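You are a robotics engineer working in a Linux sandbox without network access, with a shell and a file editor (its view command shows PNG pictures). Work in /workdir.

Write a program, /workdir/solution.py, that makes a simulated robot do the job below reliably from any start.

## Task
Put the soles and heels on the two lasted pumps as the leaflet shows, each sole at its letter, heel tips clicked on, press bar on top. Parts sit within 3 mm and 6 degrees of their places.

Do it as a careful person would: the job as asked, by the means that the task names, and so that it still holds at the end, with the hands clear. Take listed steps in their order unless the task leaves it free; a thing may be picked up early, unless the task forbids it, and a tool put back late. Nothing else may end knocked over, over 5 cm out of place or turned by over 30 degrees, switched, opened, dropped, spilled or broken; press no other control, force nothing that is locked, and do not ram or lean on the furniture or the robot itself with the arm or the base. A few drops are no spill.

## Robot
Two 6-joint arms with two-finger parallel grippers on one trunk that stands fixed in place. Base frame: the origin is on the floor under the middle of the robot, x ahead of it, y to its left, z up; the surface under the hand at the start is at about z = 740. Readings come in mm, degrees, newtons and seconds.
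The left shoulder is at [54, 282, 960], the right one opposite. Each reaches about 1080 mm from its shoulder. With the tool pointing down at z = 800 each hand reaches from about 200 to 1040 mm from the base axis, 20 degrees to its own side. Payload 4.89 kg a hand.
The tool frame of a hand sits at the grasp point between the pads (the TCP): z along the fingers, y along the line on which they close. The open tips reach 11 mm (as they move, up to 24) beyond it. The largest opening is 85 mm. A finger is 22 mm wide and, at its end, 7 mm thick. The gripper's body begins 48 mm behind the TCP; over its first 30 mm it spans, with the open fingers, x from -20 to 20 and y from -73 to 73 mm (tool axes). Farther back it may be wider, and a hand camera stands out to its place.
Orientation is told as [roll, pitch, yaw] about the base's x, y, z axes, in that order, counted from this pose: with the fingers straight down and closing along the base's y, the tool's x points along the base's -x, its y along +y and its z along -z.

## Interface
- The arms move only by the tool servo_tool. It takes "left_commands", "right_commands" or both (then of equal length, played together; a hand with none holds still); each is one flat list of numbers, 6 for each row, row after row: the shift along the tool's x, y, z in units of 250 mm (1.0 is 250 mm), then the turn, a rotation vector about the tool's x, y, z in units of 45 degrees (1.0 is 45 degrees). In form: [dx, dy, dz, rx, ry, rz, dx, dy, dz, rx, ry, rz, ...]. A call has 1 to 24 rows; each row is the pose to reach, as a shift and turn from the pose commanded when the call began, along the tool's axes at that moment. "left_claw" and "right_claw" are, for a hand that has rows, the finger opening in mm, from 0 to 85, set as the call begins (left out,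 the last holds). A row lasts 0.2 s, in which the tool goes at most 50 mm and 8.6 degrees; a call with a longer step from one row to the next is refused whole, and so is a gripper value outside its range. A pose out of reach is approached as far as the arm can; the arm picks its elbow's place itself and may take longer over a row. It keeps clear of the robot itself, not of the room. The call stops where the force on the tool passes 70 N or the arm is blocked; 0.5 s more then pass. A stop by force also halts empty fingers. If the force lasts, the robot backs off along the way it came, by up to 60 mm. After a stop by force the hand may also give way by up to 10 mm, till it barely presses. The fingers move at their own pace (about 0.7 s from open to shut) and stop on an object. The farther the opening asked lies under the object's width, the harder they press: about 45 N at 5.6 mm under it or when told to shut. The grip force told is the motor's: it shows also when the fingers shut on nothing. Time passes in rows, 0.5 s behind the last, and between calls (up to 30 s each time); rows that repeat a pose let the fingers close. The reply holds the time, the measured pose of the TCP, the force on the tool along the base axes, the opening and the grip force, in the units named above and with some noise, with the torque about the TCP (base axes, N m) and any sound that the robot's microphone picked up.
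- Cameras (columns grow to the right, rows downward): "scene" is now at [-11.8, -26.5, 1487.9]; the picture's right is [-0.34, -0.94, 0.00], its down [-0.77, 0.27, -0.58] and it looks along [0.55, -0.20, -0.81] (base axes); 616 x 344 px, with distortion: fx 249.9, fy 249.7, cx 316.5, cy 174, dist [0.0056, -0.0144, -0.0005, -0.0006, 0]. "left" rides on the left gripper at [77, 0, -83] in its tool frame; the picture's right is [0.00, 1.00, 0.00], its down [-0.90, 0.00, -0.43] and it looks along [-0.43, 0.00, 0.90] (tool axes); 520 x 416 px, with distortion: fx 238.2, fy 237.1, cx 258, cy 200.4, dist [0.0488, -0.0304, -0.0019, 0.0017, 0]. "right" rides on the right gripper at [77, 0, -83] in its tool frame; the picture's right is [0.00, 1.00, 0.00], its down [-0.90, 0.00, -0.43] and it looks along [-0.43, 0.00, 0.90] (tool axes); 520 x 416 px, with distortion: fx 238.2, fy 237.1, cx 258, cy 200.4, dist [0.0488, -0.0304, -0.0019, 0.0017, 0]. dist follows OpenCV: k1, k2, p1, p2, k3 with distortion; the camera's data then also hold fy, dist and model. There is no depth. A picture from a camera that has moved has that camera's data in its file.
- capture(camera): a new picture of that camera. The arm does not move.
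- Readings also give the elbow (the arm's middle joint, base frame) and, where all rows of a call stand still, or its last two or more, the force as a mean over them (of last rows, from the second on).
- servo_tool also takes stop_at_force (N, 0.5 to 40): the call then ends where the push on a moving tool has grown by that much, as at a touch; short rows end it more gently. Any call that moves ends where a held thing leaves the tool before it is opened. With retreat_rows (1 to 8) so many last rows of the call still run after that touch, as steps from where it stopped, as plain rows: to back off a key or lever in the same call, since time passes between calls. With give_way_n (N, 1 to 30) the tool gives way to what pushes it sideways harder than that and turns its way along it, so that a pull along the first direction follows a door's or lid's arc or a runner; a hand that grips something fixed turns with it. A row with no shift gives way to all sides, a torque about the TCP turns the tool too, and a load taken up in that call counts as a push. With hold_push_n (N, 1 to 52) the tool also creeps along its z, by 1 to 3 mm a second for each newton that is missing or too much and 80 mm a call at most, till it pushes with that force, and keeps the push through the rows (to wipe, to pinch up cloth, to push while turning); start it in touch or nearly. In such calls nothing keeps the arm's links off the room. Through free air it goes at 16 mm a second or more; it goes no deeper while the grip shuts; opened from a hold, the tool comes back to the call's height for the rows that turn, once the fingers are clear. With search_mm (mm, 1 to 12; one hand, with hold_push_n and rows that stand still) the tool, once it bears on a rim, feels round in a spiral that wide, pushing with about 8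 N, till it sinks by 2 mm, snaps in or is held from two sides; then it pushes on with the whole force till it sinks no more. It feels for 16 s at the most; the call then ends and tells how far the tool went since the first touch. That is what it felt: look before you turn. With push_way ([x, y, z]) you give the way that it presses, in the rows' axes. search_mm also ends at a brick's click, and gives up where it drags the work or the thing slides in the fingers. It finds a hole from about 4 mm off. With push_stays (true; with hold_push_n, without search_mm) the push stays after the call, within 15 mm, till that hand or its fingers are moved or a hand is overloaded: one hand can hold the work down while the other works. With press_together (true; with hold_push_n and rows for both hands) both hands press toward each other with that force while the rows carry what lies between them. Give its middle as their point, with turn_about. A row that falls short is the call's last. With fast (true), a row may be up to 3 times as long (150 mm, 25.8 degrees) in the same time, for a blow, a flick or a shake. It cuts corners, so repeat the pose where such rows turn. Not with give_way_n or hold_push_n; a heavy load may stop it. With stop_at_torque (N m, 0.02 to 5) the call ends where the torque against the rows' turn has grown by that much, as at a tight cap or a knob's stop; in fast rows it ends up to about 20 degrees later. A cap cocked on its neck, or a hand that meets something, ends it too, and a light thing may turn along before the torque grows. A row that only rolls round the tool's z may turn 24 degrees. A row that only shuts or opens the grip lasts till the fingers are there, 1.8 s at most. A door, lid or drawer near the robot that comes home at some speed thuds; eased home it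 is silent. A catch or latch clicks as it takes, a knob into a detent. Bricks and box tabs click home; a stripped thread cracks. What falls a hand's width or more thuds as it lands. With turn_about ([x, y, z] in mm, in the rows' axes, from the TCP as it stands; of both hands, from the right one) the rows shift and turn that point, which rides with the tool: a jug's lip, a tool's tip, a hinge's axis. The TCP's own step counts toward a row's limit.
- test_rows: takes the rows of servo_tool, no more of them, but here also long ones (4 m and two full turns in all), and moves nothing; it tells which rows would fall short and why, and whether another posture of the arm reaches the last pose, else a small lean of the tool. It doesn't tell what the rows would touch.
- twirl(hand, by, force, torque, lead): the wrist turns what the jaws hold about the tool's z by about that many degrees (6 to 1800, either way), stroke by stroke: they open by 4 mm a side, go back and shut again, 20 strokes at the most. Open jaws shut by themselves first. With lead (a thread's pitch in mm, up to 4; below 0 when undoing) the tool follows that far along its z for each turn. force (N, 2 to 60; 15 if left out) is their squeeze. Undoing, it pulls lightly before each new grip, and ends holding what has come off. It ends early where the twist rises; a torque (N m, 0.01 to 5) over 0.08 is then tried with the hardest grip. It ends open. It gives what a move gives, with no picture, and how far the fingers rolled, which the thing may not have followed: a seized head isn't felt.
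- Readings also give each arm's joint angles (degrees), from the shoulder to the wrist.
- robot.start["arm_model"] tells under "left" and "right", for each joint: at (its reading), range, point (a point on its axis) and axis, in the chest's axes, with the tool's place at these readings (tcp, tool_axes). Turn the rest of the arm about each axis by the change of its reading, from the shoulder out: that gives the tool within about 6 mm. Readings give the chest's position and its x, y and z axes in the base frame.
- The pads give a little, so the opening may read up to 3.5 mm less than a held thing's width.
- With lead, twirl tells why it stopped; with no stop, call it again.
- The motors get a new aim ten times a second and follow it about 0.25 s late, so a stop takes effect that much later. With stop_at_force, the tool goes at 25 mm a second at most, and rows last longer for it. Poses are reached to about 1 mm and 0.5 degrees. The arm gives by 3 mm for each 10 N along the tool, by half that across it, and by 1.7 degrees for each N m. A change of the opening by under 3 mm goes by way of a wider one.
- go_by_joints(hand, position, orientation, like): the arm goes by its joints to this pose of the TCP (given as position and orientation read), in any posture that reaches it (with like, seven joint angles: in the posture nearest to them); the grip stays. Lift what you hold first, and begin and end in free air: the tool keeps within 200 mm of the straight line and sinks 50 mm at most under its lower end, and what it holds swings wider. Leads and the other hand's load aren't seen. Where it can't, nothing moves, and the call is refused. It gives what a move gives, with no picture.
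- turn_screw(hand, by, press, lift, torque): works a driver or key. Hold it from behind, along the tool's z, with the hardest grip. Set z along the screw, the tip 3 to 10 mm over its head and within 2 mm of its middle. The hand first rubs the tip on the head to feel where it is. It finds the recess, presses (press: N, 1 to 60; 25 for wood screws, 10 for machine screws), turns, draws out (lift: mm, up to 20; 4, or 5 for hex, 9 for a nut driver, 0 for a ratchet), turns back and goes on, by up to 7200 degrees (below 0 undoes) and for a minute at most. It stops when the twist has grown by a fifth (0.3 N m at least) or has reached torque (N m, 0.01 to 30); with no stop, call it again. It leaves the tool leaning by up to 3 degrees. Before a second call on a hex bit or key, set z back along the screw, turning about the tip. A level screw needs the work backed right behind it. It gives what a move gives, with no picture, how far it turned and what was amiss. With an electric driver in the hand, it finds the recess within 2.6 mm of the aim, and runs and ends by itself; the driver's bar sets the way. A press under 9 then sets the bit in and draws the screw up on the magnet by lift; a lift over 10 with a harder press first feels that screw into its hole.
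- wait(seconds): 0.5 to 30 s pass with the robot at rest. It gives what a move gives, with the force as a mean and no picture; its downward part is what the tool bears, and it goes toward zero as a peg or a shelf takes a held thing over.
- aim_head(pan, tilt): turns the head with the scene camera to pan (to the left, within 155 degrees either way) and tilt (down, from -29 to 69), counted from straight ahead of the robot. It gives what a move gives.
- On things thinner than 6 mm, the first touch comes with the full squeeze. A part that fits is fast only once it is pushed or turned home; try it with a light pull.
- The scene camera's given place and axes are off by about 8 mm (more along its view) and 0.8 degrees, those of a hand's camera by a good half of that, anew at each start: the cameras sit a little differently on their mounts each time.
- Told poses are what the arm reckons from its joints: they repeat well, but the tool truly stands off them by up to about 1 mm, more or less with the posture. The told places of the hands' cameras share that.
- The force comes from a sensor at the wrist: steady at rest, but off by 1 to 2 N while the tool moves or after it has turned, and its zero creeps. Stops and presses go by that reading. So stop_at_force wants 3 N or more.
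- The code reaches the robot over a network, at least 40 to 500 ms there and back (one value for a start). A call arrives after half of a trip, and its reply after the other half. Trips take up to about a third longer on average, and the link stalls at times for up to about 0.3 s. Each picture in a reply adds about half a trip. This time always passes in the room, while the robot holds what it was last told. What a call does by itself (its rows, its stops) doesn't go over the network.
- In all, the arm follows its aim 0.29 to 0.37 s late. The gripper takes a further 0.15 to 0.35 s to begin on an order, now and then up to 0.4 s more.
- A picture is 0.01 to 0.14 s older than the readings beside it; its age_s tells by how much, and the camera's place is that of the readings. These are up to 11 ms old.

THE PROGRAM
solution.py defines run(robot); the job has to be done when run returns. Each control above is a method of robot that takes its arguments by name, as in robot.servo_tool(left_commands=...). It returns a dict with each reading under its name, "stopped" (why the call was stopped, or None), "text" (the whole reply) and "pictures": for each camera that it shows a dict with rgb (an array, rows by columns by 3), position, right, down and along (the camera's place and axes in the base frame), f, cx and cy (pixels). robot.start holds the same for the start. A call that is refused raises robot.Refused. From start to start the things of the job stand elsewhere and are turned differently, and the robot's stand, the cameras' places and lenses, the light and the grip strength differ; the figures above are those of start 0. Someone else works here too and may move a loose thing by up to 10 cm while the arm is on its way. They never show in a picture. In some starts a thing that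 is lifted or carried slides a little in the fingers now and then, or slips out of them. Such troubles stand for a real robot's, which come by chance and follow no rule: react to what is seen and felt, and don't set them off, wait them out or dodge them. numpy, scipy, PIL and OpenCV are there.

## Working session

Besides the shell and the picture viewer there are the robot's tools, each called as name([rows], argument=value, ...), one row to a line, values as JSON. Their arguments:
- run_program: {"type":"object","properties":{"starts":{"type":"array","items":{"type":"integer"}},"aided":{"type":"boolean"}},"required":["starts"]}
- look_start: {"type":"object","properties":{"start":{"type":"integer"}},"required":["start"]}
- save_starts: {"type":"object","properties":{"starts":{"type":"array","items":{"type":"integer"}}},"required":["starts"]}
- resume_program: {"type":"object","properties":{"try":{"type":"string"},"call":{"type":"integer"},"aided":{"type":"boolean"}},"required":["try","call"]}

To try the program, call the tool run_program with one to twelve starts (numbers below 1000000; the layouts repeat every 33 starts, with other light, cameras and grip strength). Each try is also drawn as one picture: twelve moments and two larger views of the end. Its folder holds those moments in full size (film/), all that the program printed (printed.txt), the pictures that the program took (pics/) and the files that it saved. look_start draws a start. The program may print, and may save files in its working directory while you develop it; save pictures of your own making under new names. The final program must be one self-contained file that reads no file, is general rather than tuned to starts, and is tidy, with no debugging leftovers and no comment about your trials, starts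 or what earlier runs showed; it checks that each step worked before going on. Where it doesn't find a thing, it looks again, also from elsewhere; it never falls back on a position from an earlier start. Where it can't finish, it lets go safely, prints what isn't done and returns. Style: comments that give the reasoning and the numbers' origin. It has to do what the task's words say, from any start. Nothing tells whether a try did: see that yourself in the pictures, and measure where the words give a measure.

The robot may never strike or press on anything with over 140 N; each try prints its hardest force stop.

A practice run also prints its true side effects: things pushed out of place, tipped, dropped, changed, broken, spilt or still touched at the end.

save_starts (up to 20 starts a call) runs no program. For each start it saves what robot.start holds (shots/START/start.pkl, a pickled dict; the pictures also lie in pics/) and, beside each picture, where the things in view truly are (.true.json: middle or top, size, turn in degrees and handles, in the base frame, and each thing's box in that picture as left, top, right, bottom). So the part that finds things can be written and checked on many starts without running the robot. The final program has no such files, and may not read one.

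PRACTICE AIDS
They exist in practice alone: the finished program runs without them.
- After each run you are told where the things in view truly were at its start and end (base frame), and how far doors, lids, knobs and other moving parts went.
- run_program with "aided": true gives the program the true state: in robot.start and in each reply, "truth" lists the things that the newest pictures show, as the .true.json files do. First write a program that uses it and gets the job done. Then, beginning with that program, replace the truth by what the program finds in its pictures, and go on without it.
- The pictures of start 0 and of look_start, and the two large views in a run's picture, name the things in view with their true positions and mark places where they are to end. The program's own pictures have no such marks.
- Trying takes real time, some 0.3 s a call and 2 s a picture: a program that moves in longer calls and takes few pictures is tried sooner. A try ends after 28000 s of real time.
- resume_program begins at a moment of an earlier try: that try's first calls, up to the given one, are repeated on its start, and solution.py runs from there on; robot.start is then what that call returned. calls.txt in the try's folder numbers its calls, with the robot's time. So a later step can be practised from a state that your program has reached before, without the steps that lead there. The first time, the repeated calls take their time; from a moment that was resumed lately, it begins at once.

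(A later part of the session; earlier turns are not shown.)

```bash
cd /workdir && wc -l src/*.py dev/*.py && cat build.sh && cat runs/012_start36/log.txt | head -150
```

```text
    88 src/a_base.py
    94 src/b_shapes.py
   218 src/c_work.py
   300 src/d_vision.py
   172 src/e_scan.py
   118 src/f_arm.py
   144 src/g_world.py
    97 src/h_look.py
   196 src/i_grip.py
   184 src/j_job.py
    86 dev/ba.py
    20 dev/cam.py
    50 dev/collect.py
    44 dev/data.py
    17 dev/f1.py
    38 dev/f2.py
    24 dev/fake.py
    56 dev/lib0.py
    12 dev/lst.py
    30 dev/plan.py
    67 dev/shapefit.py
    67 dev/shapefitb.py
    14 dev/sheet.py
    13 dev/show.py
  1611 dev/sol.py
    39 dev/sweep.py
    14 dev/t.py
    61 dev/trace.py
    26 dev/viz.py
  3900 total
#!/bin/bash
# usage: build.sh [extra files]  -> solution.py
cd /workdir
cat src/*.py "$@" > solution.py
cat src/*.py > dev/sol.py
26 jig (586.9 -220.0 834.9)(-0.0 -0.1 0.0) (-4.8 5.7 -6.8)(0.4 -0.1 -0.2)(0.0 0.0 0.0) (-2.5 -0.4 -0.4)(-0.5 -0.1 -0.2)(0.4 0.5 0.2)
51 survey jig plate 1.00(662 -220 744)h0 t0 | parts board 0.40(647 53 742)h-179 t0 | parts board 0.40(652 -495 742)h1 t0 | heel block 0.98(353 154 748)h-58 t0 | heel lift 0.97(766 226 745)h-44 t0 | heel lift 0.96(691 -663 745)h68 t1 | grip pad 0.95(775 61 755)h1 t3 | steel shank 0.95(669 -556 760)h-178 t7 | steel shank 0.94(434 -73 753)h170 t21 | heel trim 0.93(602 134 756)h1 t1 | heel tip 0.92(770 139 757)h2 t1 | grip pad 0.91(780 -498 754)h1 t1 | heel block 0.88(480 -588 751)h75 t9 | cork filler 0.87(702 -498 754)h1 t2 | left outsole 0.80(647 -20 774)h1 t1 | heel trim 0.80(611 -578 755)h0 t1 | heel tip 0.79(779 -576 756)h1 t1 | cork filler 0.79(696 59 755)h2 t1 | right outsole 0.77(650 -422 774)h1 t0 | press bar 0.72(402 -326 744)h105 t0
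51 STEP steel shank on pump L 30
55  close r steel shank 0.95(433 -73 753)h170 t21
55  pick r c6.8 tip(10.0 0.0 -3.0) z(0.00 0.00 -1.00) x(-1.0 0.0 0.0) w14/30 drop 6.0 out(0 0 8)
57    play r 10  stop_at_f=6  off(-0.3 -0.0 0.4) F(-0.3 0.3 0.3) w 30.3 
58    play r 6  stop_at_f=6  off(-0.2 0.1 0.5) F(0.2 -0.7 -0.1) w 30.3 
59    play r 1 claw 4  off(-0.3 0.1 0.3) F(0.1 -0.2 -0.1) w 14.1 
61   sight 0.76/1 (-0.5 0.0 -0.5)(0.0 0.1 0.1) 
63   sight 0.95/1 (-0.5 0.0 0.8)(-0.0 1.3 0.2) 
65   sight 0.93/1 (-0.4 -0.1 0.5)(-0.1 0.9 0.1) 
67    play r 10  stop_at_f=7  off(-0.7 -0.2 0.6) F(-3.4 0.4 1.0) w 14.1 part(-0.8 -0.2 36.7)(-0.1 0.6 -0.1)
68   sight 0.85/1 (-0.2 -0.0 0.5)(-0.1 0.5 0.0) 
69    play r 12  stop_at_f=10  off(-0.8 -0.1 -0.3) F(-3.8 0.0 0.6) w 14.1 part(-1.1 -0.1 8.0)(0.1 0.7 -0.0)
70    play r 9  stop_at_f=5 STOP stopped in row 5 (right hand): the force on the tool changed off(-1.0 0.2 9.3) F(-1.1 0.1 0.8) w 14.1 part(-1.2 0.2 7.1)(0.1 0.5 -0.0)
71    play r 1 claw 22  off(1.0 -0.5 0.0) F(-0.2 0.2 0.1) w 22.5 part(-0.2 -0.3 7.1)(0.1 0.5 -0.0)
77  inspect (-0.4 0.0 1.6)(0.9 -0.7 -0.1) 0.88
77 STEP steel shank on pump R 36
81  close r steel shank 0.91(669 -556 763)h-178 t7
81  pick r c8.0 tip(10.0 0.0 -3.0) z(0.00 0.00 -1.00) x(-1.0 0.0 0.0) w14/30 drop 6.0 out(0 0 8)
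84    play r 10  stop_at_f=6  off(1.0 -0.4 0.9) F(0.2 -0.3 0.5) w 30.3 
85    play r 5  stop_at_f=6  off(1.2 -0.9 1.2) F(0.0 -0.1 -0.1) w 30.3 
86    play r 1 claw 4  off(1.2 -0.3 1.4) F(0.1 0.6 0.5) w 3.3 
87    play r 1 claw 30  off(1.2 -0.3 1.6) F(-0.4 -0.5 0.0) w 30.0 
88 PRINT steel shank on pump R: the fingers did not close on the steel shank as they should
93  close r steel shank 0.90(665 -542 761)h-175 t20
93  pick r c7.7 tip(-8.0 0.0 -3.0) z(0.00 0.00 -1.00) x(-1.0 0.0 0.0) w14/30 drop 6.0 out(0 0 8)
95    play r 10  stop_at_f=6  off(1.5 -0.1 0.7) F(0.1 0.1 0.3) w 30.0 
96    play r 5  stop_at_f=6  off(1.4 -0.2 0.9) F(0.2 -0.3 0.1) w 30.0 
97    play r 1 claw 4 STOP stopped in row 1 (right hand): the held thing left the tool; off(1.4 -0.1 0.9) F(0.0 0.0 0.2) w 3.9 
98    play r 1 claw 30  off(0.0 0.0 0.0) F(0.2 -0.2 0.2) w 30.0 
99 PRINT steel shank on pump R: the fingers did not close on the steel shank as they should
104  close r steel shank 0.89(667 -539 758)h-168 t21
104  pick r c8.4 tip(18.3 0.0 2.9) z(0.34 0.00 -0.94) x(-0.9 0.0 -0.3) w14/30 drop 4.0 out(0 0 18)
106    play r 10  stop_at_f=6  off(-0.2 -0.0 0.1) F(0.2 -0.2 0.3) w 29.7 
107    play r 5  stop_at_f=6  off(-0.0 -0.0 0.4) F(0.1 0.2 0.1) w 29.7 
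108    play r 1 claw 4 STOP stopped in row 1 (right hand): the held thing left the tool; off(-0.0 -0.1 0.4) F(0.0 0.4 -0.6) w 3.3 
109    play r 1 claw 30  off(0.0 0.0 0.0) F(-0.1 0.2 -0.5) w 30.3 
110 PRINT steel shank on pump R: the fingers did not close on the steel shank as they should
115  close r steel shank 0.91(668 -542 758)h-173 t21
115  pick r c8.5 tip(1.7 0.0 2.9) z(-0.34 0.00 -0.94) x(-0.9 0.0 0.3) w14/30 drop 4.0 out(0 0 18)
117    play r 10  stop_at_f=6  off(-0.1 -0.3 0.6) F(-0.1 0.0 0.2) w 30.0 
118    play r 5  stop_at_f=6  off(-0.1 -0.5 0.6) F(0.1 -0.1 -0.2) w 30.0 
119    play r 1 claw 4  off(-0.2 -0.4 0.6) F(0.2 0.4 -0.4) w 3.3 
120    play r 1 claw 30  off(-0.2 -0.5 0.7) F(-0.1 0.3 -0.4) w 30.0 
121 PRINT steel shank on pump R: the fingers did not close on the steel shank as they should
121 STEP cork filler on pump L 51
126  close r cork filler 0.75(697 59 755)h2 t1
131  close l cork filler 0.87(697 59 754)h1 t1
131  pick l c12.7 tip(-5.7 -0.2 1.6) z(0.17 0.00 -0.98) x(1.0 0.0 0.2) w40/46 drop 3.0 out(0 0 8)
134    play l 10  stop_at_f=6  off(0.1 -1.0 -0.6) F(-0.2 -0.1 0.2) w 46.5 
135    play l 6  stop_at_f=6  off(0.3 -0.8 -0.3) F(0.1 0.3 0.4) w 46.5 
136    play l 1 claw 30  off(0.3 -0.8 -0.2) F(-0.2 -0.1 0.3) w 40.8 
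138   sight 0.89/1 (-0.1 0.2 0.5)(0.2 0.3 1.8) 
140   sight 0.89/1 (0.5 0.0 0.6)(0.2 0.6 0.2) 
142   sight 0.89/1 (0.1 -0.0 0.1)(0.0 0.0 -0.0) 
144    play l 7  stop_at_f=7 STOP stopped in row 7 (left hand): the force on the tool changed  off(0.0 -0.2 6.6) F(0.8 -0.3 0.5) w 40.8 part(0.0 -0.2 4.6)(0.0 0.0 -0.1)
145    play l 1 claw 48  off(0.0 0.0 0.1) F(0.5 -0.1 0.1) w 48.3 part(0.0 -0.2 4.7)(0.0 0.0 -0.1)
151  inspect (-0.8 -0.5 -0.2)(-0.3 -0.2 -0.7) 0.92
151 STEP cork filler on pump R 66
157  close r cork filler 0.85(702 -498 755)h1 t1
157  pick r c4.1 tip(0.0 0.0 -0.3) z(0.00 0.00 -1.00) x(-0.0 -1.0 0.0) w46/62 drop 3.0 out(0 0 8)
159    play r 10  stop_at_f=6  off(0.3 0.1 -0.4) F(-0.4 -0.1 0.3) w 62.4 
160    play r 5  stop_at_f=6  off(-0.3 0.5 -0.4) F(0.1 0.2 -0.1) w 62.4 
161    play r 1 claw 36  off(-0.2 0.5 -0.4) F(0.1 0.1 -0.1) w 45.9 
163   sight 0.96/1 (-0.3 0.5 -0.2)(-0.6 0.2 -0.3) 
165   sight 0.96/1 (-0.0 0.1 -0.2)(-0.1 -0.1 -0.2) 
167   sight 0.92/1 (-0.1 -0.0 0.0)(0.3 -0.1 0.1) 
169    play r 7  stop_at_f=7 STOP stopped in row 7 (right hand): the force on the tool changed off(-0.2 0.6 5.4) F(-0.7 0.2 1.4) w 45.9 part(-0.2 0.6 3.4)(0.1 -0.0 0.2)
170    play r 1 claw 54  off(-0.1 0.0 0.0) F(-0.6 0.5 0.1) w 54.0 part(-0.3 0.6 3.4)(0.1 -0.0 0.2)
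176  inspect (0.3 -0.2 0.3)(-0.7 1.1 -0.1) 0.92
176 STEP left outsole on pump L 68
180  close r left outsole 0.81(647 -19 774)h2 t0
180  pick r c0.4 tip(50.2 -0.2 3.8) z(0.31 0.00 -0.95) x(-1.0 0.0 -0.3) w45/61 drop 0.0 out(0 0 8)
182    play r 10  stop_at_f=6  off(1.4 -0.3 -0.4) F(-0.1 0.1 0.4) w 60.9 
183    play r 5  stop_at_f=6  off(1.1 -0.3 -0.3) F(0.0 -0.2 0.1) w 60.9 
184    play r 1 claw 35  off(1.0 -0.3 -0.4) F(-0.2 -0.2 -0.2) w 45.6 
186   sight 0.92/1 (-0.3 -0.3 -0.0)(-0.5 -0.0 0.4) 
188   sight 0.90/1 (-0.1 -0.0 0.1)(-0.2 0.1 -0.0) 
190   sight 0.89/1 (-0.0 0.0 -0.0)(-0.1 -0.0 -0.0) 
192    play r 10  stop_at_f=7  off(1.0 -0.0 -0.2) F(-1.1 0.1 -0.3) w 45.6 part(1.0 0.0 32.9)(-0.2 0.1 -0.2)
193   sight 0.90/1 (0.0 0.0 0.0)(-0.0 -0.1 -0.0) 
194    play r 12  stop_at_f=10  off(0.9 -0.1 0.5) F(0.0 0.2 -0.4) w 45.6 part(0.9 -0.1 3.6)(-0.3 -0.1 -0.3)
195    play r 6  stop_at_f=5 STOP stopped in row 6 (right hand): the force on the tool changed off(0.9 0.3 3.8) F(-0.2 -0.3 1.4) w 45.6 part(0.9 0.4 0.8)(-0.2 -0.1 -0.3)
196    play r 1 claw 53  off(0.0 0.0 0.0) F(-0.1 0.0 0.5) w 53.1 part(0.9 0.4 0.8)(-0.2 -0.1 -0.3)
202  inspect (-0.1 -0.3 -0.9)(-0.1 0.0 -0.2) 0.91
202 STEP right outsole on pump R 70
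206  close r right outsole 0.93(650 -421 774)h1 t0
206  pick r c0.9 tip(50.2 -0.2 3.8) z(0.31 0.00 -0.95) x(-1.0 0.0 -0.3) w45/61 drop 1.0 out(0 0 8)
208    play r 10  stop_at_f=6  off(0.1 0.1 -0.7) F(-0.2 -0.3 0.7) w 61.2 
209    play r 6  stop_at_f=6  off(-0.2 -0.2 -0.3) F(-0.2 -0.2 0.0) w 61.2 
210    play r 1 claw 35  off(-0.2 -0.2 -0.3) F(0.0 -0.2 0.1) w 45.9 
212   sight 0.87/1 (0.8 -0.1 0.3)(0.0 0.1 0.1) 
214   sight 0.96/1 (-0.1 -0.0 0.2)(-0.1 0.1 0.0) 
216   sight 0.92/1 (-0.0 0.0 0.0)(0.0 -0.0 -0.0) 
218    play r 10  stop_at_f=7  off(-0.1 -0.3 -0.0) F(0.1 0.6 -0.3) w 45.9 part(-0.1 -0.2 33.1)(0.2 0.1 -0.0)
219   sight 0.91/1 (0.0 0.0 0.0)(0.0 -0.0 -0.0) 
220    play r 12  stop_at_f=10  off(0.4 -0.6 -0.2) F(0.4 -0.1 -0.2) w 45.9 part(0.4 -0.5 3.8)(0.2 0.1 -0.0)
221    play r 6  stop_at_f=5 STOP stopped in row 6 (right hand): the force on the tool changed off(0.1 0.1 3.4) F(0.1 0.4 0.5) w 45.9 part(0.1 0.2 1.0)(0.3 0.1 0.0)
222    play r 1 claw 53  off(0.0 0.0 0.0) F(-0.4 0.1 0.1) w 53.7 part(0.1 0.2 1.0)(0.3 0.1 0.0)
228  inspect (-0.1 -0.4 -0.9)(-0.1 0.0 -0.1) 0.92
228 STEP grip pad on pump L 73
232  close r grip pad 0.93(775 61 755)h1 t1
232  pick r c2.1 tip(0.0 0.0 1.7) z(0.00 0.00 -1.00) x(-0.0 -1.0 0.0) w46/62 drop 1.0 out(0 0 8)
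234    play r 10  stop_at_f=6  off(0.3 -0.2 -0.9) F(-0.3 -0.2 0.1) w 62.4 
235    play r 6  stop_at_f=6  off(0.1 -0.1 -0.6) F(0.0 0.3 0.0) w 62.4 
236    play r 1 claw 36  off(0.1 -0.2 -0.6) F(0.1 0.6 0.0) w 45.9 
238   sight 0.63/3 (0.5 0.5 2.1)(-4.4 -0.2 2.0) 
240   sight 0.92/1 (-0.4 0.6 -0.7)(2.5 -0.3 -0.1) 
242   sight 0.85/1 (0.0 0.5 -0.8)(0.8 -0.9 -0.3) 
244    play r 7  stop_at_f=7  off(-0.0 0.1 2.6) F(-2.0 -0.4 5.3) w 45.9 part(0.2 -0.1 0.6)(-0.4 -0.5 0.2)
245    play r 3  stop_at_f=5 STOP stopped in row 3 (right hand): the force on the tool changed off(0.5 0.2 5.9) F(0.3 0.1 1.7) w 45.9 part(0.6 0.0 0.8)(-0.3 -0.3 0.2)
246    play r 1 claw 54  off(-1.0 0.2 -0.9) F(0.5 -0.2 0.1) w 54.0 part(-0.4 0.2 -0.1)(-0.3 -0.3 0.2)
252  inspect (-0.1 -1.4 -0.2)(4.8 5.2 -1.1) 0.8
252 STEP grip pad on pump R 75
256  close r grip pad 0.87(780 -497 755)h1 t1
256  pick r c2.1 tip(0.0 0.0 1.7) z(0.00 0.00 -1.00) x(-0.0 -1.0 0.0) w46/62 drop 1.0 out(0 0 8)
258    play r 10  stop_at_f=6  off(-1.5 0.3 -1.8) F(-0.3 0.1 0.1) w 62.1 
259    play r 6  stop_at_f=6  off(-1.9 0.3 -1.7) F(0.4 -0.1 0.2) w 62.1 
260    play r 1 claw 36  off(-1.9 0.3 -1.6) F(0.2 0.0 0.2) w 45.9 
262   sight 0.90/1 (-0.6 1.6 -0.1)(-0.4 1.3 -0.7) 
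264   sight 0.87/1 (0.0 0.1 -0.1)(0.2 0.2 0.3) 
266   sight 0.86/1 (-0.1 -0.2 0.0)(-0.5 0.4 0.4) 
268    play r 7  stop_at_f=7  off(-1.2 0.3 1.8) F(-1.1 0.3 6.5) w 45.9 part(-1.4 0.3 -0.2)(0.1 0.4 0.1)
269    play r 2  stop_at_f=5  off(-1.1 0.3 4.0) F(-1.0 -0.1 9.5) w 45.9 part(-1.4 0.3 -0.4)(0.1 0.5 0.1)
270    play r 1 claw 54  off(-1.1 0.4 3.4) F(-0.1 0.0 -0.5) w 54.0 part(-1.4 0.4 -1.0)(0.0 0.5 0.1)
276  inspect (0.4 -0.9 2.8)(-1.3 0.4 1.3) 0.69
276 STEP heel block on pump L 76
Traceback (most recent call last):
  File "solution.py", line 1667, in run
    try:_run(_Spy(robot))
        ~~~~^^^^^^^^^^^^^
  File "solution.py", line 1611, in run
    Cobbler(robot).work()
    ~~~~~~~~~~~~~~~~~~~^^
  File "solution.py", line 1605, in work
    self.do(step)
    ~~~~~~~^^^^^^
  File "solution.py", line 1630, in g
    r=f(*a,**k)
  File "solution.py", line 1593, in do
    grip = self.take(self.locate(step), step)
  File "solution.py", line 1471, in take
    thing = self.confirm(hand, thing)
  File "solution.py", line 1447, in confirm
    new = self.look_closely(hand, thing)
  File "solution.py", line 1630, in g
    r=f(*a,**k)
  File "solution.py", line 1219, in look_closely
    pictures.append(self.view(hand, apply(thing.pose, kind.rim[:, 0]), 150 + 0.6 * kind.radius, used=pictures))
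```

```bash
cd /workdir && cat src/a_base.py src/b_shapes.py src/c_work.py
```

```text
"""Fit soles and heels to two lasted pumps, in the leaflet's order.

Every part is a known rigid shape. Its pose comes from fitting that shape's edges to pictures of
the hand cameras: where it lies, again in the fingers just before it goes on, and once more when it
is on. Units are mm, degrees and newtons; a pose is a 4 x 4 matrix.
"""
import contextlib
import copy
import functools
import itertools

import cv2
import numpy as np
from scipy import ndimage
from scipy.spatial.transform import Rotation

# ------------------------------------------------------------------------------------------------
# Poses
# ------------------------------------------------------------------------------------------------

UP = np.array([0.0, 0.0, 1.0])


def unit(v):
    v = np.asarray(v, float)
    return v / np.maximum(np.linalg.norm(v, axis=-1, keepdims=True), 1e-9)


def thinned(items, count):
    return items[np.linspace(0, len(items), min(count, len(items)), endpoint=False).astype(int)]


def shift(x, y=None, z=None):
    pose = np.eye(4)
    pose[:3, 3] = x if y is None else (x, y, z)
    return pose


def turn(vector, about=(0.0, 0.0, 0.0)):
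    """The turn by a rotation vector (degrees) about a point."""
    pose = np.eye(4)
    pose[:3, :3] = cv2.Rodrigues(np.radians(np.asarray(vector, float)))[0]
    pose[:3, 3] = about - pose[:3, :3] @ about
    return pose


def flat(position, heading):
    return shift(position) @ turn([0, 0, heading])


def inverse(pose):
    out = np.eye(4)
    out[:3, :3] = pose[:3, :3].T
    out[:3, 3] = -pose[:3, 3] @ pose[:3, :3]
    return out


def apply(pose, points):
    return np.asarray(points, float) @ pose[:3, :3].T + pose[:3, 3]


def apply_each(poses, points):
    return points @ np.ascontiguousarray(poses[:, :3, :3].swapaxes(1, 2)) + poses[:, None, :3, 3]


def rotation_vector(pose):
    return Rotation.from_matrix(pose[:3, :3]).as_rotvec(degrees=True)


def angle(a, b):
    return float(np.degrees(np.arccos(np.clip(unit(a) @ unit(b), -1, 1))))


def heading_of(pose):
    return float(np.degrees(np.arctan2(pose[1, 0], pose[0, 0])))


def swing(a, b):
    """The rotation vector of the shortest turn that takes direction a to direction b."""
    return unit(np.cross(a, b)) * angle(a, b)


def gap(a, b, point=(0.0, 0.0, 0.0)):
    """How far two poses are apart: mm at a point that rides with them, and degrees."""
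    return (float(np.linalg.norm(apply(a, point) - apply(b, point))),
            float(np.linalg.norm(rotation_vector(inverse(a) @ b))))


# ------------------------------------------------------------------------------------------------
# Solids. All dimensions of the work were measured in calibrated close-up pictures.
# ------------------------------------------------------------------------------------------------

def join_distances(a, b):
    """Signed distance to a solid, from the signed distances in two perpendicular directions."""
    return np.hypot(np.maximum(a, 0), np.maximum(b, 0)) + np.minimum(np.maximum(a, b), 0)


def circle(x, y, radius, corners=12):
    a = np.arange(corners) * 2 * np.pi / corners
    radius = radius / np.cos(np.pi / corners)  # the sides' middles, which get sampled, lie on it
    return np.c_[x + radius * np.cos(a), y + radius * np.sin(a)]


def rectangle(x0, x1, y0, y1):
    return np.array([[x0, y0], [x1, y0], [x1, y1], [x0, y1]], float)


def mirrored(half):
    """A counter-clockwise outline from its left half, given from back to front."""
    half = np.array(half, float)
    return np.vstack([half * [1, -1], half[::-1]])


def level(height):
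    return height if callable(height) else lambda x: np.full(np.shape(x), float(height))


class Slab:
    """An outline drawn out between two heights, which may vary along x.

    With `head`, the top has that smaller outline, so the sides lean in.
    """

    def __init__(self, outline, bottom, top, head=None):
        self.outline, self.bottom, self.top = outline, level(bottom), level(top)
        self.head = outline if head is None else head
        x = np.linspace(outline[:, 0].min(), outline[:, 0].max(), 30)
        self.low = np.r_[outline.min(0), self.bottom(x).min()]
        self.high = np.r_[outline.max(0), self.top(x).max()]
        self.corner = self.low[:2] - 12
        size = np.ceil((self.high[:2] + 12 - self.corner) * 2).astype(int)  # half-mm cells
        inside = np.zeros(size[::-1], np.uint8)
        cv2.fillPoly(inside, [np.int32((outline - self.corner) * 32)], 1, shift=4)
        self.field = (cv2.distanceTransform(1 - inside, cv2.DIST_L2, 5)
                      - cv2.distanceTransform(inside, cv2.DIST_L2, 5) + inside) / 2

    def across(self, p):
        """Signed distance from the outline, as seen from above."""
        cell = (p[..., :2] - self.corner) * 2
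        kept = np.clip(cell, 0, np.array(self.field.shape[::-1]) - 1)
        i = (kept + 0.5).astype(int)
        near = self.field[i[..., 1], i[..., 0]]
        beyond = np.maximum(np.maximum(self.low[:2] - p[..., :2], p[..., :2] - self.high[:2]), 0)
        far = np.hypot(beyond[..., 0], beyond[..., 1])
        return np.where(far > 0, np.maximum(near, far), near)

    def distance(self, p):
        x = np.clip(p[..., 0], self.low[0], self.high[0])
        return join_distances(self.across(p), np.maximum(self.bottom(x) - p[..., 2], p[..., 2] - self.top(x)))

    def edges(self, spacing=2.5, hollow=False):
        """Samples of the upper and the lower rim.

        Each has: point, tangent, normal of the flat face, normal of the side, and the way to the
        other rim. A hollow slab is a hole or a pocket: its sides and its floor face inward.
        """
        count = len(self.outline)
        lengths = np.linalg.norm(np.roll(self.outline, -1, 0) - self.outline, axis=1)
        steps = np.where(lengths < 0.5, 0, np.maximum(1, np.round(lengths / spacing))).astype(int)
        i = np.repeat(np.arange(count), steps)
        share = np.concatenate([(np.arange(n) + 0.5) / max(n, 1) for n in steps])[:, None]

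        def rim(outline, height):
            way = outline[(i + 1) % count] - outline[i]
            p = outline[i] + share * way
            slope = np.clip(height(p[:, 0] + 0.5) - height(p[:, 0] - 0.5), -0.6, 0.6)
            return (np.c_[p, height(p[:, 0])], unit(np.c_[way, slope * way[:, 0]]),
                    unit(np.c_[-slope, 0 * slope, 1 + 0 * slope]))

        upper, along, face = rim(self.head, self.top)
        lower, along_below, floor = rim(self.outline, self.bottom)
        sign = -1 if hollow else 1
        side = sign * unit(np.cross(along, upper - lower))
        return (np.stack([upper, along, face, side, lower - upper], 1),
                np.stack([lower, along_below, -sign * floor, side, upper - lower], 1))

    def face_points(self, spacing, margin):
        x, y = np.meshgrid(*(np.arange(self.low[k] + margin + 0.5, self.high[k], spacing) for k in (0, 1)))
        p = np.c_[x.ravel(), y.ravel(), self.top(x.ravel())]
        return p[self.across(p) <= -margin]


# ------------------------------------------------------------------------------------------------
# The work. A shoe's frame lies on its heel seat midway between the two pins, x toward the toe.
# ------------------------------------------------------------------------------------------------

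BENCH = 740.0
SEAT = 95.0                # heel seat over the bench
SHOE_Y = 56.0              # each shoe's pins, from the jig's middle; +y is the one lettered L
PINS, PIN_TOP = (-12.0, 12.0), 41.0
POCKET = np.array([163.2, 6.3])   # middle of the cork's and the pad's pocket on the left shoe
POST_Y, POST_TOP = 116.0, 70.0
RISE = 35.0                # forepart over the heel seat


def arch(x):
    """Height of the shoe's bottom along its length; shank and outsole follow it."""
    t = np.clip((np.asarray(x) - 26.3) / 109.2, 0, 1)
    return RISE * t * t * (3 - 2 * t)


def heel_outline(back, front, half):
    a = np.linspace(0, np.pi / 2, 13)
    round_end = np.c_[back + 1.03 * half * (1 - np.cos(a) ** 0.87), half * np.sin(a) ** 0.87]
    return mirrored(np.vstack([round_end, [front, half]]))


def pad_outline(play=0.0):
    return mirrored([[-23 - play, 14 + 0.5 * play], [-15 - 0.3 * play, 20.4 + play],
                     [4 + 0.3 * play, 17.4 + play], [23 + play, 8 + 0.65 * play]])


def shank_outline():
    a = np.linspace(0, np.pi / 2, 5)
    return mirrored(np.vstack([np.c_[-15.2 - 5.6 * np.cos(a), 7 * np.sin(a)],
                               np.c_[116.2 + 5.3 * np.cos(a), 7 * np.sin(a)][::-1]]))


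SOLE_X = np.array([-27.5, -24, -19, -13, -5, 5, 16, 28, 42, 56, 68, 80, 90, 100, 112, 124, 134, 144,
                   156, 168, 180, 200, 218.8])
SOLE_INNER = np.array([9.4, 15.9, 20.6, 23.5, 25.8, 27.1, 26.4, 24.3, 22.4, 21.8, 19.9, 18.4, 18.3, 21.2,
                       25.7, 27.9, 29.7, 29.9, 28.1, 25.5, 20.5, 11.3, 2.8])
SOLE_OUTER = np.array([9.4, 15.9, 20.6, 23.5, 25.8, 27.1, 26.4, 24.3, 22.4, 21.6, 22.5, 23.9, 26.1, 30.8,
                       37.0, 40.6, 42.9, 43.0, 40.4, 36.3, 29.2, 15.2, 1.5])


def sole_outline(side):
    left, right = (SOLE_OUTER, SOLE_INNER)[::side]
    return np.vstack([[[-29.4, 0]], np.c_[SOLE_X, -right], np.c_[SOLE_X, left][::-1]])


def hole_rims(top, places=PINS, radius=2.83):
    return [Slab(circle(x, 0, radius), 0, top).edges(hollow=True)[0] for x in places]


class Kind:
    """A kind of thing: its solids, the edges that show in pictures, and its colour.

    `marks` are edges within the outline, such as holes, which tell one end from the other.
    `rests` are the rolls and pitches (toe down) at which the search for it begins.
    """

    def __init__(self, name, colour, slabs, marks=(), rests=((0, 0),), spacing=2.5):
        self.name, self.colour, self.slabs = name, colour, slabs
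        self.rests = [turn([0, pitch, 0]) @ turn([roll, 0, 0]) for roll, pitch in rests]
        self.guises = [self]
        body = self.body = slabs[0]
        self.rim, under = body.edges(spacing)
        self.marks = np.vstack([self.rim[:0], *marks])
        self.edges = np.vstack([self.rim, under, self.marks])
        self.centre = (body.low + body.high) / 2
        self.radius = float(np.max(body.high - body.low)) / 2
        self.face = body.face_points(max(np.sqrt(cv2.contourArea(np.float32(body.outline)) / 70), 4), 2.5)
        self.skin = np.vstack([self.rim[::2, 0], under[::2, 0]])
        self.cover = np.vstack([slab.face_points(0.65, 0) for slab in slabs] + [body.edges(0.65)[1][:, 0]])


def on_edge(shank, side):
    """A shank on edge mirrors the bench in its faces; all that shows is its upper edge, a bright line."""
    guise = copy.copy(shank)
    guise.colour, guise.rests, guise.marks = "line", [turn([90 * side, 0, 0])], shank.marks[:0]
    upper = shank.edges[side * shank.edges[:, 0, 1] > 5]
    guise.face = (upper[:, 0] + upper[:, 4] / 2)[:len(upper) // 2]
    upper[:, 0] += 0.5 * upper[:, 2]  # blur widens so thin a line
    upper[:, 4] *= 10
    guise.rim = guise.edges = upper
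    return guise


def outsole(name, side):
    body = Slab(sole_outline(side), arch, lambda x: arch(x) + np.where(x > 134, 7.0, 4.0))
    pocket = Slab(pad_outline(1.6) + POCKET * [1, side], RISE + 4, RISE + 7)
    return Kind(name, "leather", [body], hole_rims(4) + [pocket.edges(4, hollow=True)[0]],
                ((0, 0), (0, 7), (0, 13), (30, 8), (-30, 8)), 4)


def heel_part(name, colour, foot, head, height, pierced=True):
    return Kind(name, colour, [Slab(heel_outline(*foot), 0, height, heel_outline(*head))],
                hole_rims(height) if pierced else ())


def parts_board(side):
    """The board with its rests for the outsole and the shank, and the pedestals of the thin parts."""
    rests = [(-116, -76, -97, -65, 14), (44, 68, -105, -57, 49), (-144, -104, -2, 8, 14), (-9, -4, -11, 17, 50),
             (38, 62, -7, 13, 14), (116, 140, -7, 13, 14), (-56, -28, 69, 93, 14), (114, 140, 69, 93, 14)]
    slabs = [Slab(rectangle(x0, x1, *sorted((side * y0, side * y1))), 0, top) for x0, x1, y0, y1, top in rests]
    return Kind("parts board", "board", [Slab(rectangle(-162, 162, -122, 122), 0, 6)] + slabs,
                [slab.edges(5)[0] for slab in slabs[:4]], spacing=10)


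SHANK = Kind("steel shank", "steel", [Slab(shank_outline(), arch, lambda x: arch(x) + 1.5)],
             hole_rims(1.5), ((0, 20.5), (0, 13), (0, 0), (180, -14)))
SHANK.guises += [on_edge(SHANK, 1), on_edge(SHANK, -1)]
CORK = Kind("cork filler", "cork", [Slab(pad_outline(), 0, 3)])
PAD = Kind("grip pad", "black", [Slab(pad_outline(), 0, 5)])
SOLES = {1: outsole("left outsole", 1), -1: outsole("right outsole", -1)}
BLOCK = heel_part("heel block", "maroon", (-28.1, 27.1, 25.5), (-25.6, 24.7, 23.0), 16)
TRIM = heel_part("heel trim", "brass", (-25.2, 24.5, 22.7), (-25.2, 24.5, 22.7), 4)
LIFT = heel_part("heel lift", "pine", (-24.9, 24.4, 22.5), (-23.7, 23.1, 21.3), 12)
TIP = heel_part("heel tip", "black", (-23.6, 23.1, 21.1), (-23.2, 22.7, 20.7), 8, pierced=False)
KNOB = Slab(circle(0, 0, 11.5, 20), 10, 35)
BAR = Kind("press bar", "yellow", [Slab(rectangle(-130, 130, -12, 12), 0, 10), KNOB],
           hole_rims(10, (-POST_Y, POST_Y), 4.6) + [KNOB.edges(3)[0]], spacing=4)
BOARDS = {side: parts_board(side) for side in (1, -1)}
PLATE = Kind("jig plate", "blue", [Slab(rectangle(-62.2, 211.3, -128, 128), -SEAT, 8 - SEAT)]
             + [Slab(circle(x, y, 8), -SEAT, 14 - SEAT) for x in (-45, 195) for y in (-112, 112)], spacing=8)

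STOCK = {SHANK: 2, CORK: 2, SOLES[1]: 1, SOLES[-1]: 1, PAD: 2, BLOCK: 2, TRIM: 2, LIFT: 2, TIP: 2, BAR: 1}


class Step:
    """A part and its place in the jig's frame. `entry` is how high over it the part meets its guides."""

    def __init__(self, kind, side, height):
        self.kind, self.side = kind, side
        self.pinned = kind not in (CORK, PAD)
        x, y = POCKET if kind in (CORK, PAD, BAR) else (0, 0)
        self.places = [flat([x, side * (SHOE_Y + y), height], a) for a in ((90, -90) if kind is BAR else (0,))]
        self.entry = POST_TOP - height if kind is BAR else PIN_TOP - height if self.pinned else 3.0
        self.name = kind.name + {1: " on pump L", -1: " on pump R", 0: ""}[side]
        self.thing = None


def leaflet():
    """The steps in the leaflet's order. Groove and pockets are 3 deep; the heel's parts stack up."""
    layers = [(SHANK, -3), (CORK, RISE - 3), (None, 0), (PAD, RISE + 4), (BLOCK, 4), (TRIM, 20), (LIFT, 24), (TIP, 36)]
    return ([Step(kind or SOLES[side], side, height) for kind, height in layers for side in (1, -1)]
            + [Step(BAR, 0, RISE + 9)])


class Thing:
    def __init__(self, kind, pose, merit=1.0):
        self.kind, self.guise, self.pose, self.merit, self.fitted = kind.guises[0], kind, pose, merit, False
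        self.centre = apply(pose, kind.centre)
        corners = apply(pose, [c for slab in kind.slabs for c in itertools.product(*zip(slab.low, slab.high))])
        self.low, self.high = corners.min(0), corners.max(0)

    def encloses(self, points, margin):
        return np.all((points > self.low - margin) & (points < self.high + margin), -1)

    def overlaps(self, other):
        """Whether the two can only be sightings of one and the same thing."""
        return max(np.mean(a.distance(apply(b.pose, b.kind.face)) < (9 if a.kind is b.kind else 3))
                   for a, b in ((self, other), (other, self))) > 0.6

    def distance(self, points, reach=30):
        local = apply(inverse(self.pose), points)
        first, last = local.min(0) - reach, local.max(0) + reach
        return np.min([slab.distance(local) for slab in self.kind.slabs
                       if slab is self.kind.body or np.all(slab.low < last) and np.all(slab.high > first)], 0)


class Jig:
    """The plate with the two pumps, and the corner of the room that it is bolted into.

    Its frame lies midway between the two shoes' frames.
    """
    centre = np.array([75.0, 0.0, 0.0])

    def __init__(self):
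        def last(x):
            return np.interp(x, [-29, 0, 50, 80, 110, 140, 170, 200, 219], [-55, -66, -65, -50, -28, -10, 2, 18, 30])

        self.shoes, self.rods, hollows = [], [], []
        for side in (1, -1):
            y = side * SHOE_Y
            self.shoes.append(Slab(sole_outline(side) * [1, 1.015] + [0, y], last, arch))
            hollows += [Slab(pad_outline(1.6) + POCKET * [1, side] + [0, y], RISE - 3, RISE),
                        Slab(rectangle(-22.7, 134.8, y - 9, y + 9), lambda x: arch(x) - 3, arch)]
            self.rods += [(x, y, 2.5, PIN_TOP) for x in PINS] + [(POCKET[0], side * POST_Y, 4, POST_TOP)]
            self.rods += [(16, y, 14, -50), (156, side * 62, 10, 0)]  # the lasts' stands
        self.edges = np.vstack([rim for hollow in hollows for rim in hollow.edges(3.5, hollow=True)]
                               + [shoe.edges(8)[0] for shoe in self.shoes] + [PLATE.edges])
        self.pale = np.vstack([hollow.face_points(11, 2) for hollow in hollows])
        bottoms = np.vstack([shoe.face_points(11, 2) for shoe in self.shoes])
        self.maroon = bottoms[np.all([hollow.across(bottoms) > 2 for hollow in hollows], 0)]
        self.corner = np.array([-130.0, -200.0, -100.0])
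        grid = np.moveaxis(np.mgrid[0:210, 0:200, 0:125], 0, -1) * 2.0 + self.corner
        self.field = np.minimum(*(shoe.distance(grid) for shoe in self.shoes))
        for x, y, radius, top in self.rods:
            across = np.hypot(grid[..., 0] - x, grid[..., 1] - y) - radius
            self.field = np.minimum(self.field, join_distances(across, grid[..., 2] - top))

    def distance(self, p):
        """Distance from the shoes, pins and posts, out of a table of 2 mm cells."""
        cell = (p - self.corner) / 2
        kept = np.clip(cell, 0, np.array(self.field.shape) - 1)
        return (ndimage.map_coordinates(self.field, np.moveaxis(kept, -1, 0), order=1)
                + np.abs(cell - kept).max(-1) * 1.5)

    @staticmethod
    def room_distance(p):
        """Distance from the right wall, the back wall and the leaflet, which leans back on a ledge."""
        x, y, z = p[..., 0], p[..., 1], p[..., 2]
        slope = 0.893 * (252 - x) + 0.451 * (z - 35)
        front = np.maximum(slope, join_distances(250 - x, 20 - z))
        leaflet = join_distances(front, np.abs(y) - 225)
        return np.minimum(np.minimum(y + 480.5, 412.5 - x), leaflet)
```

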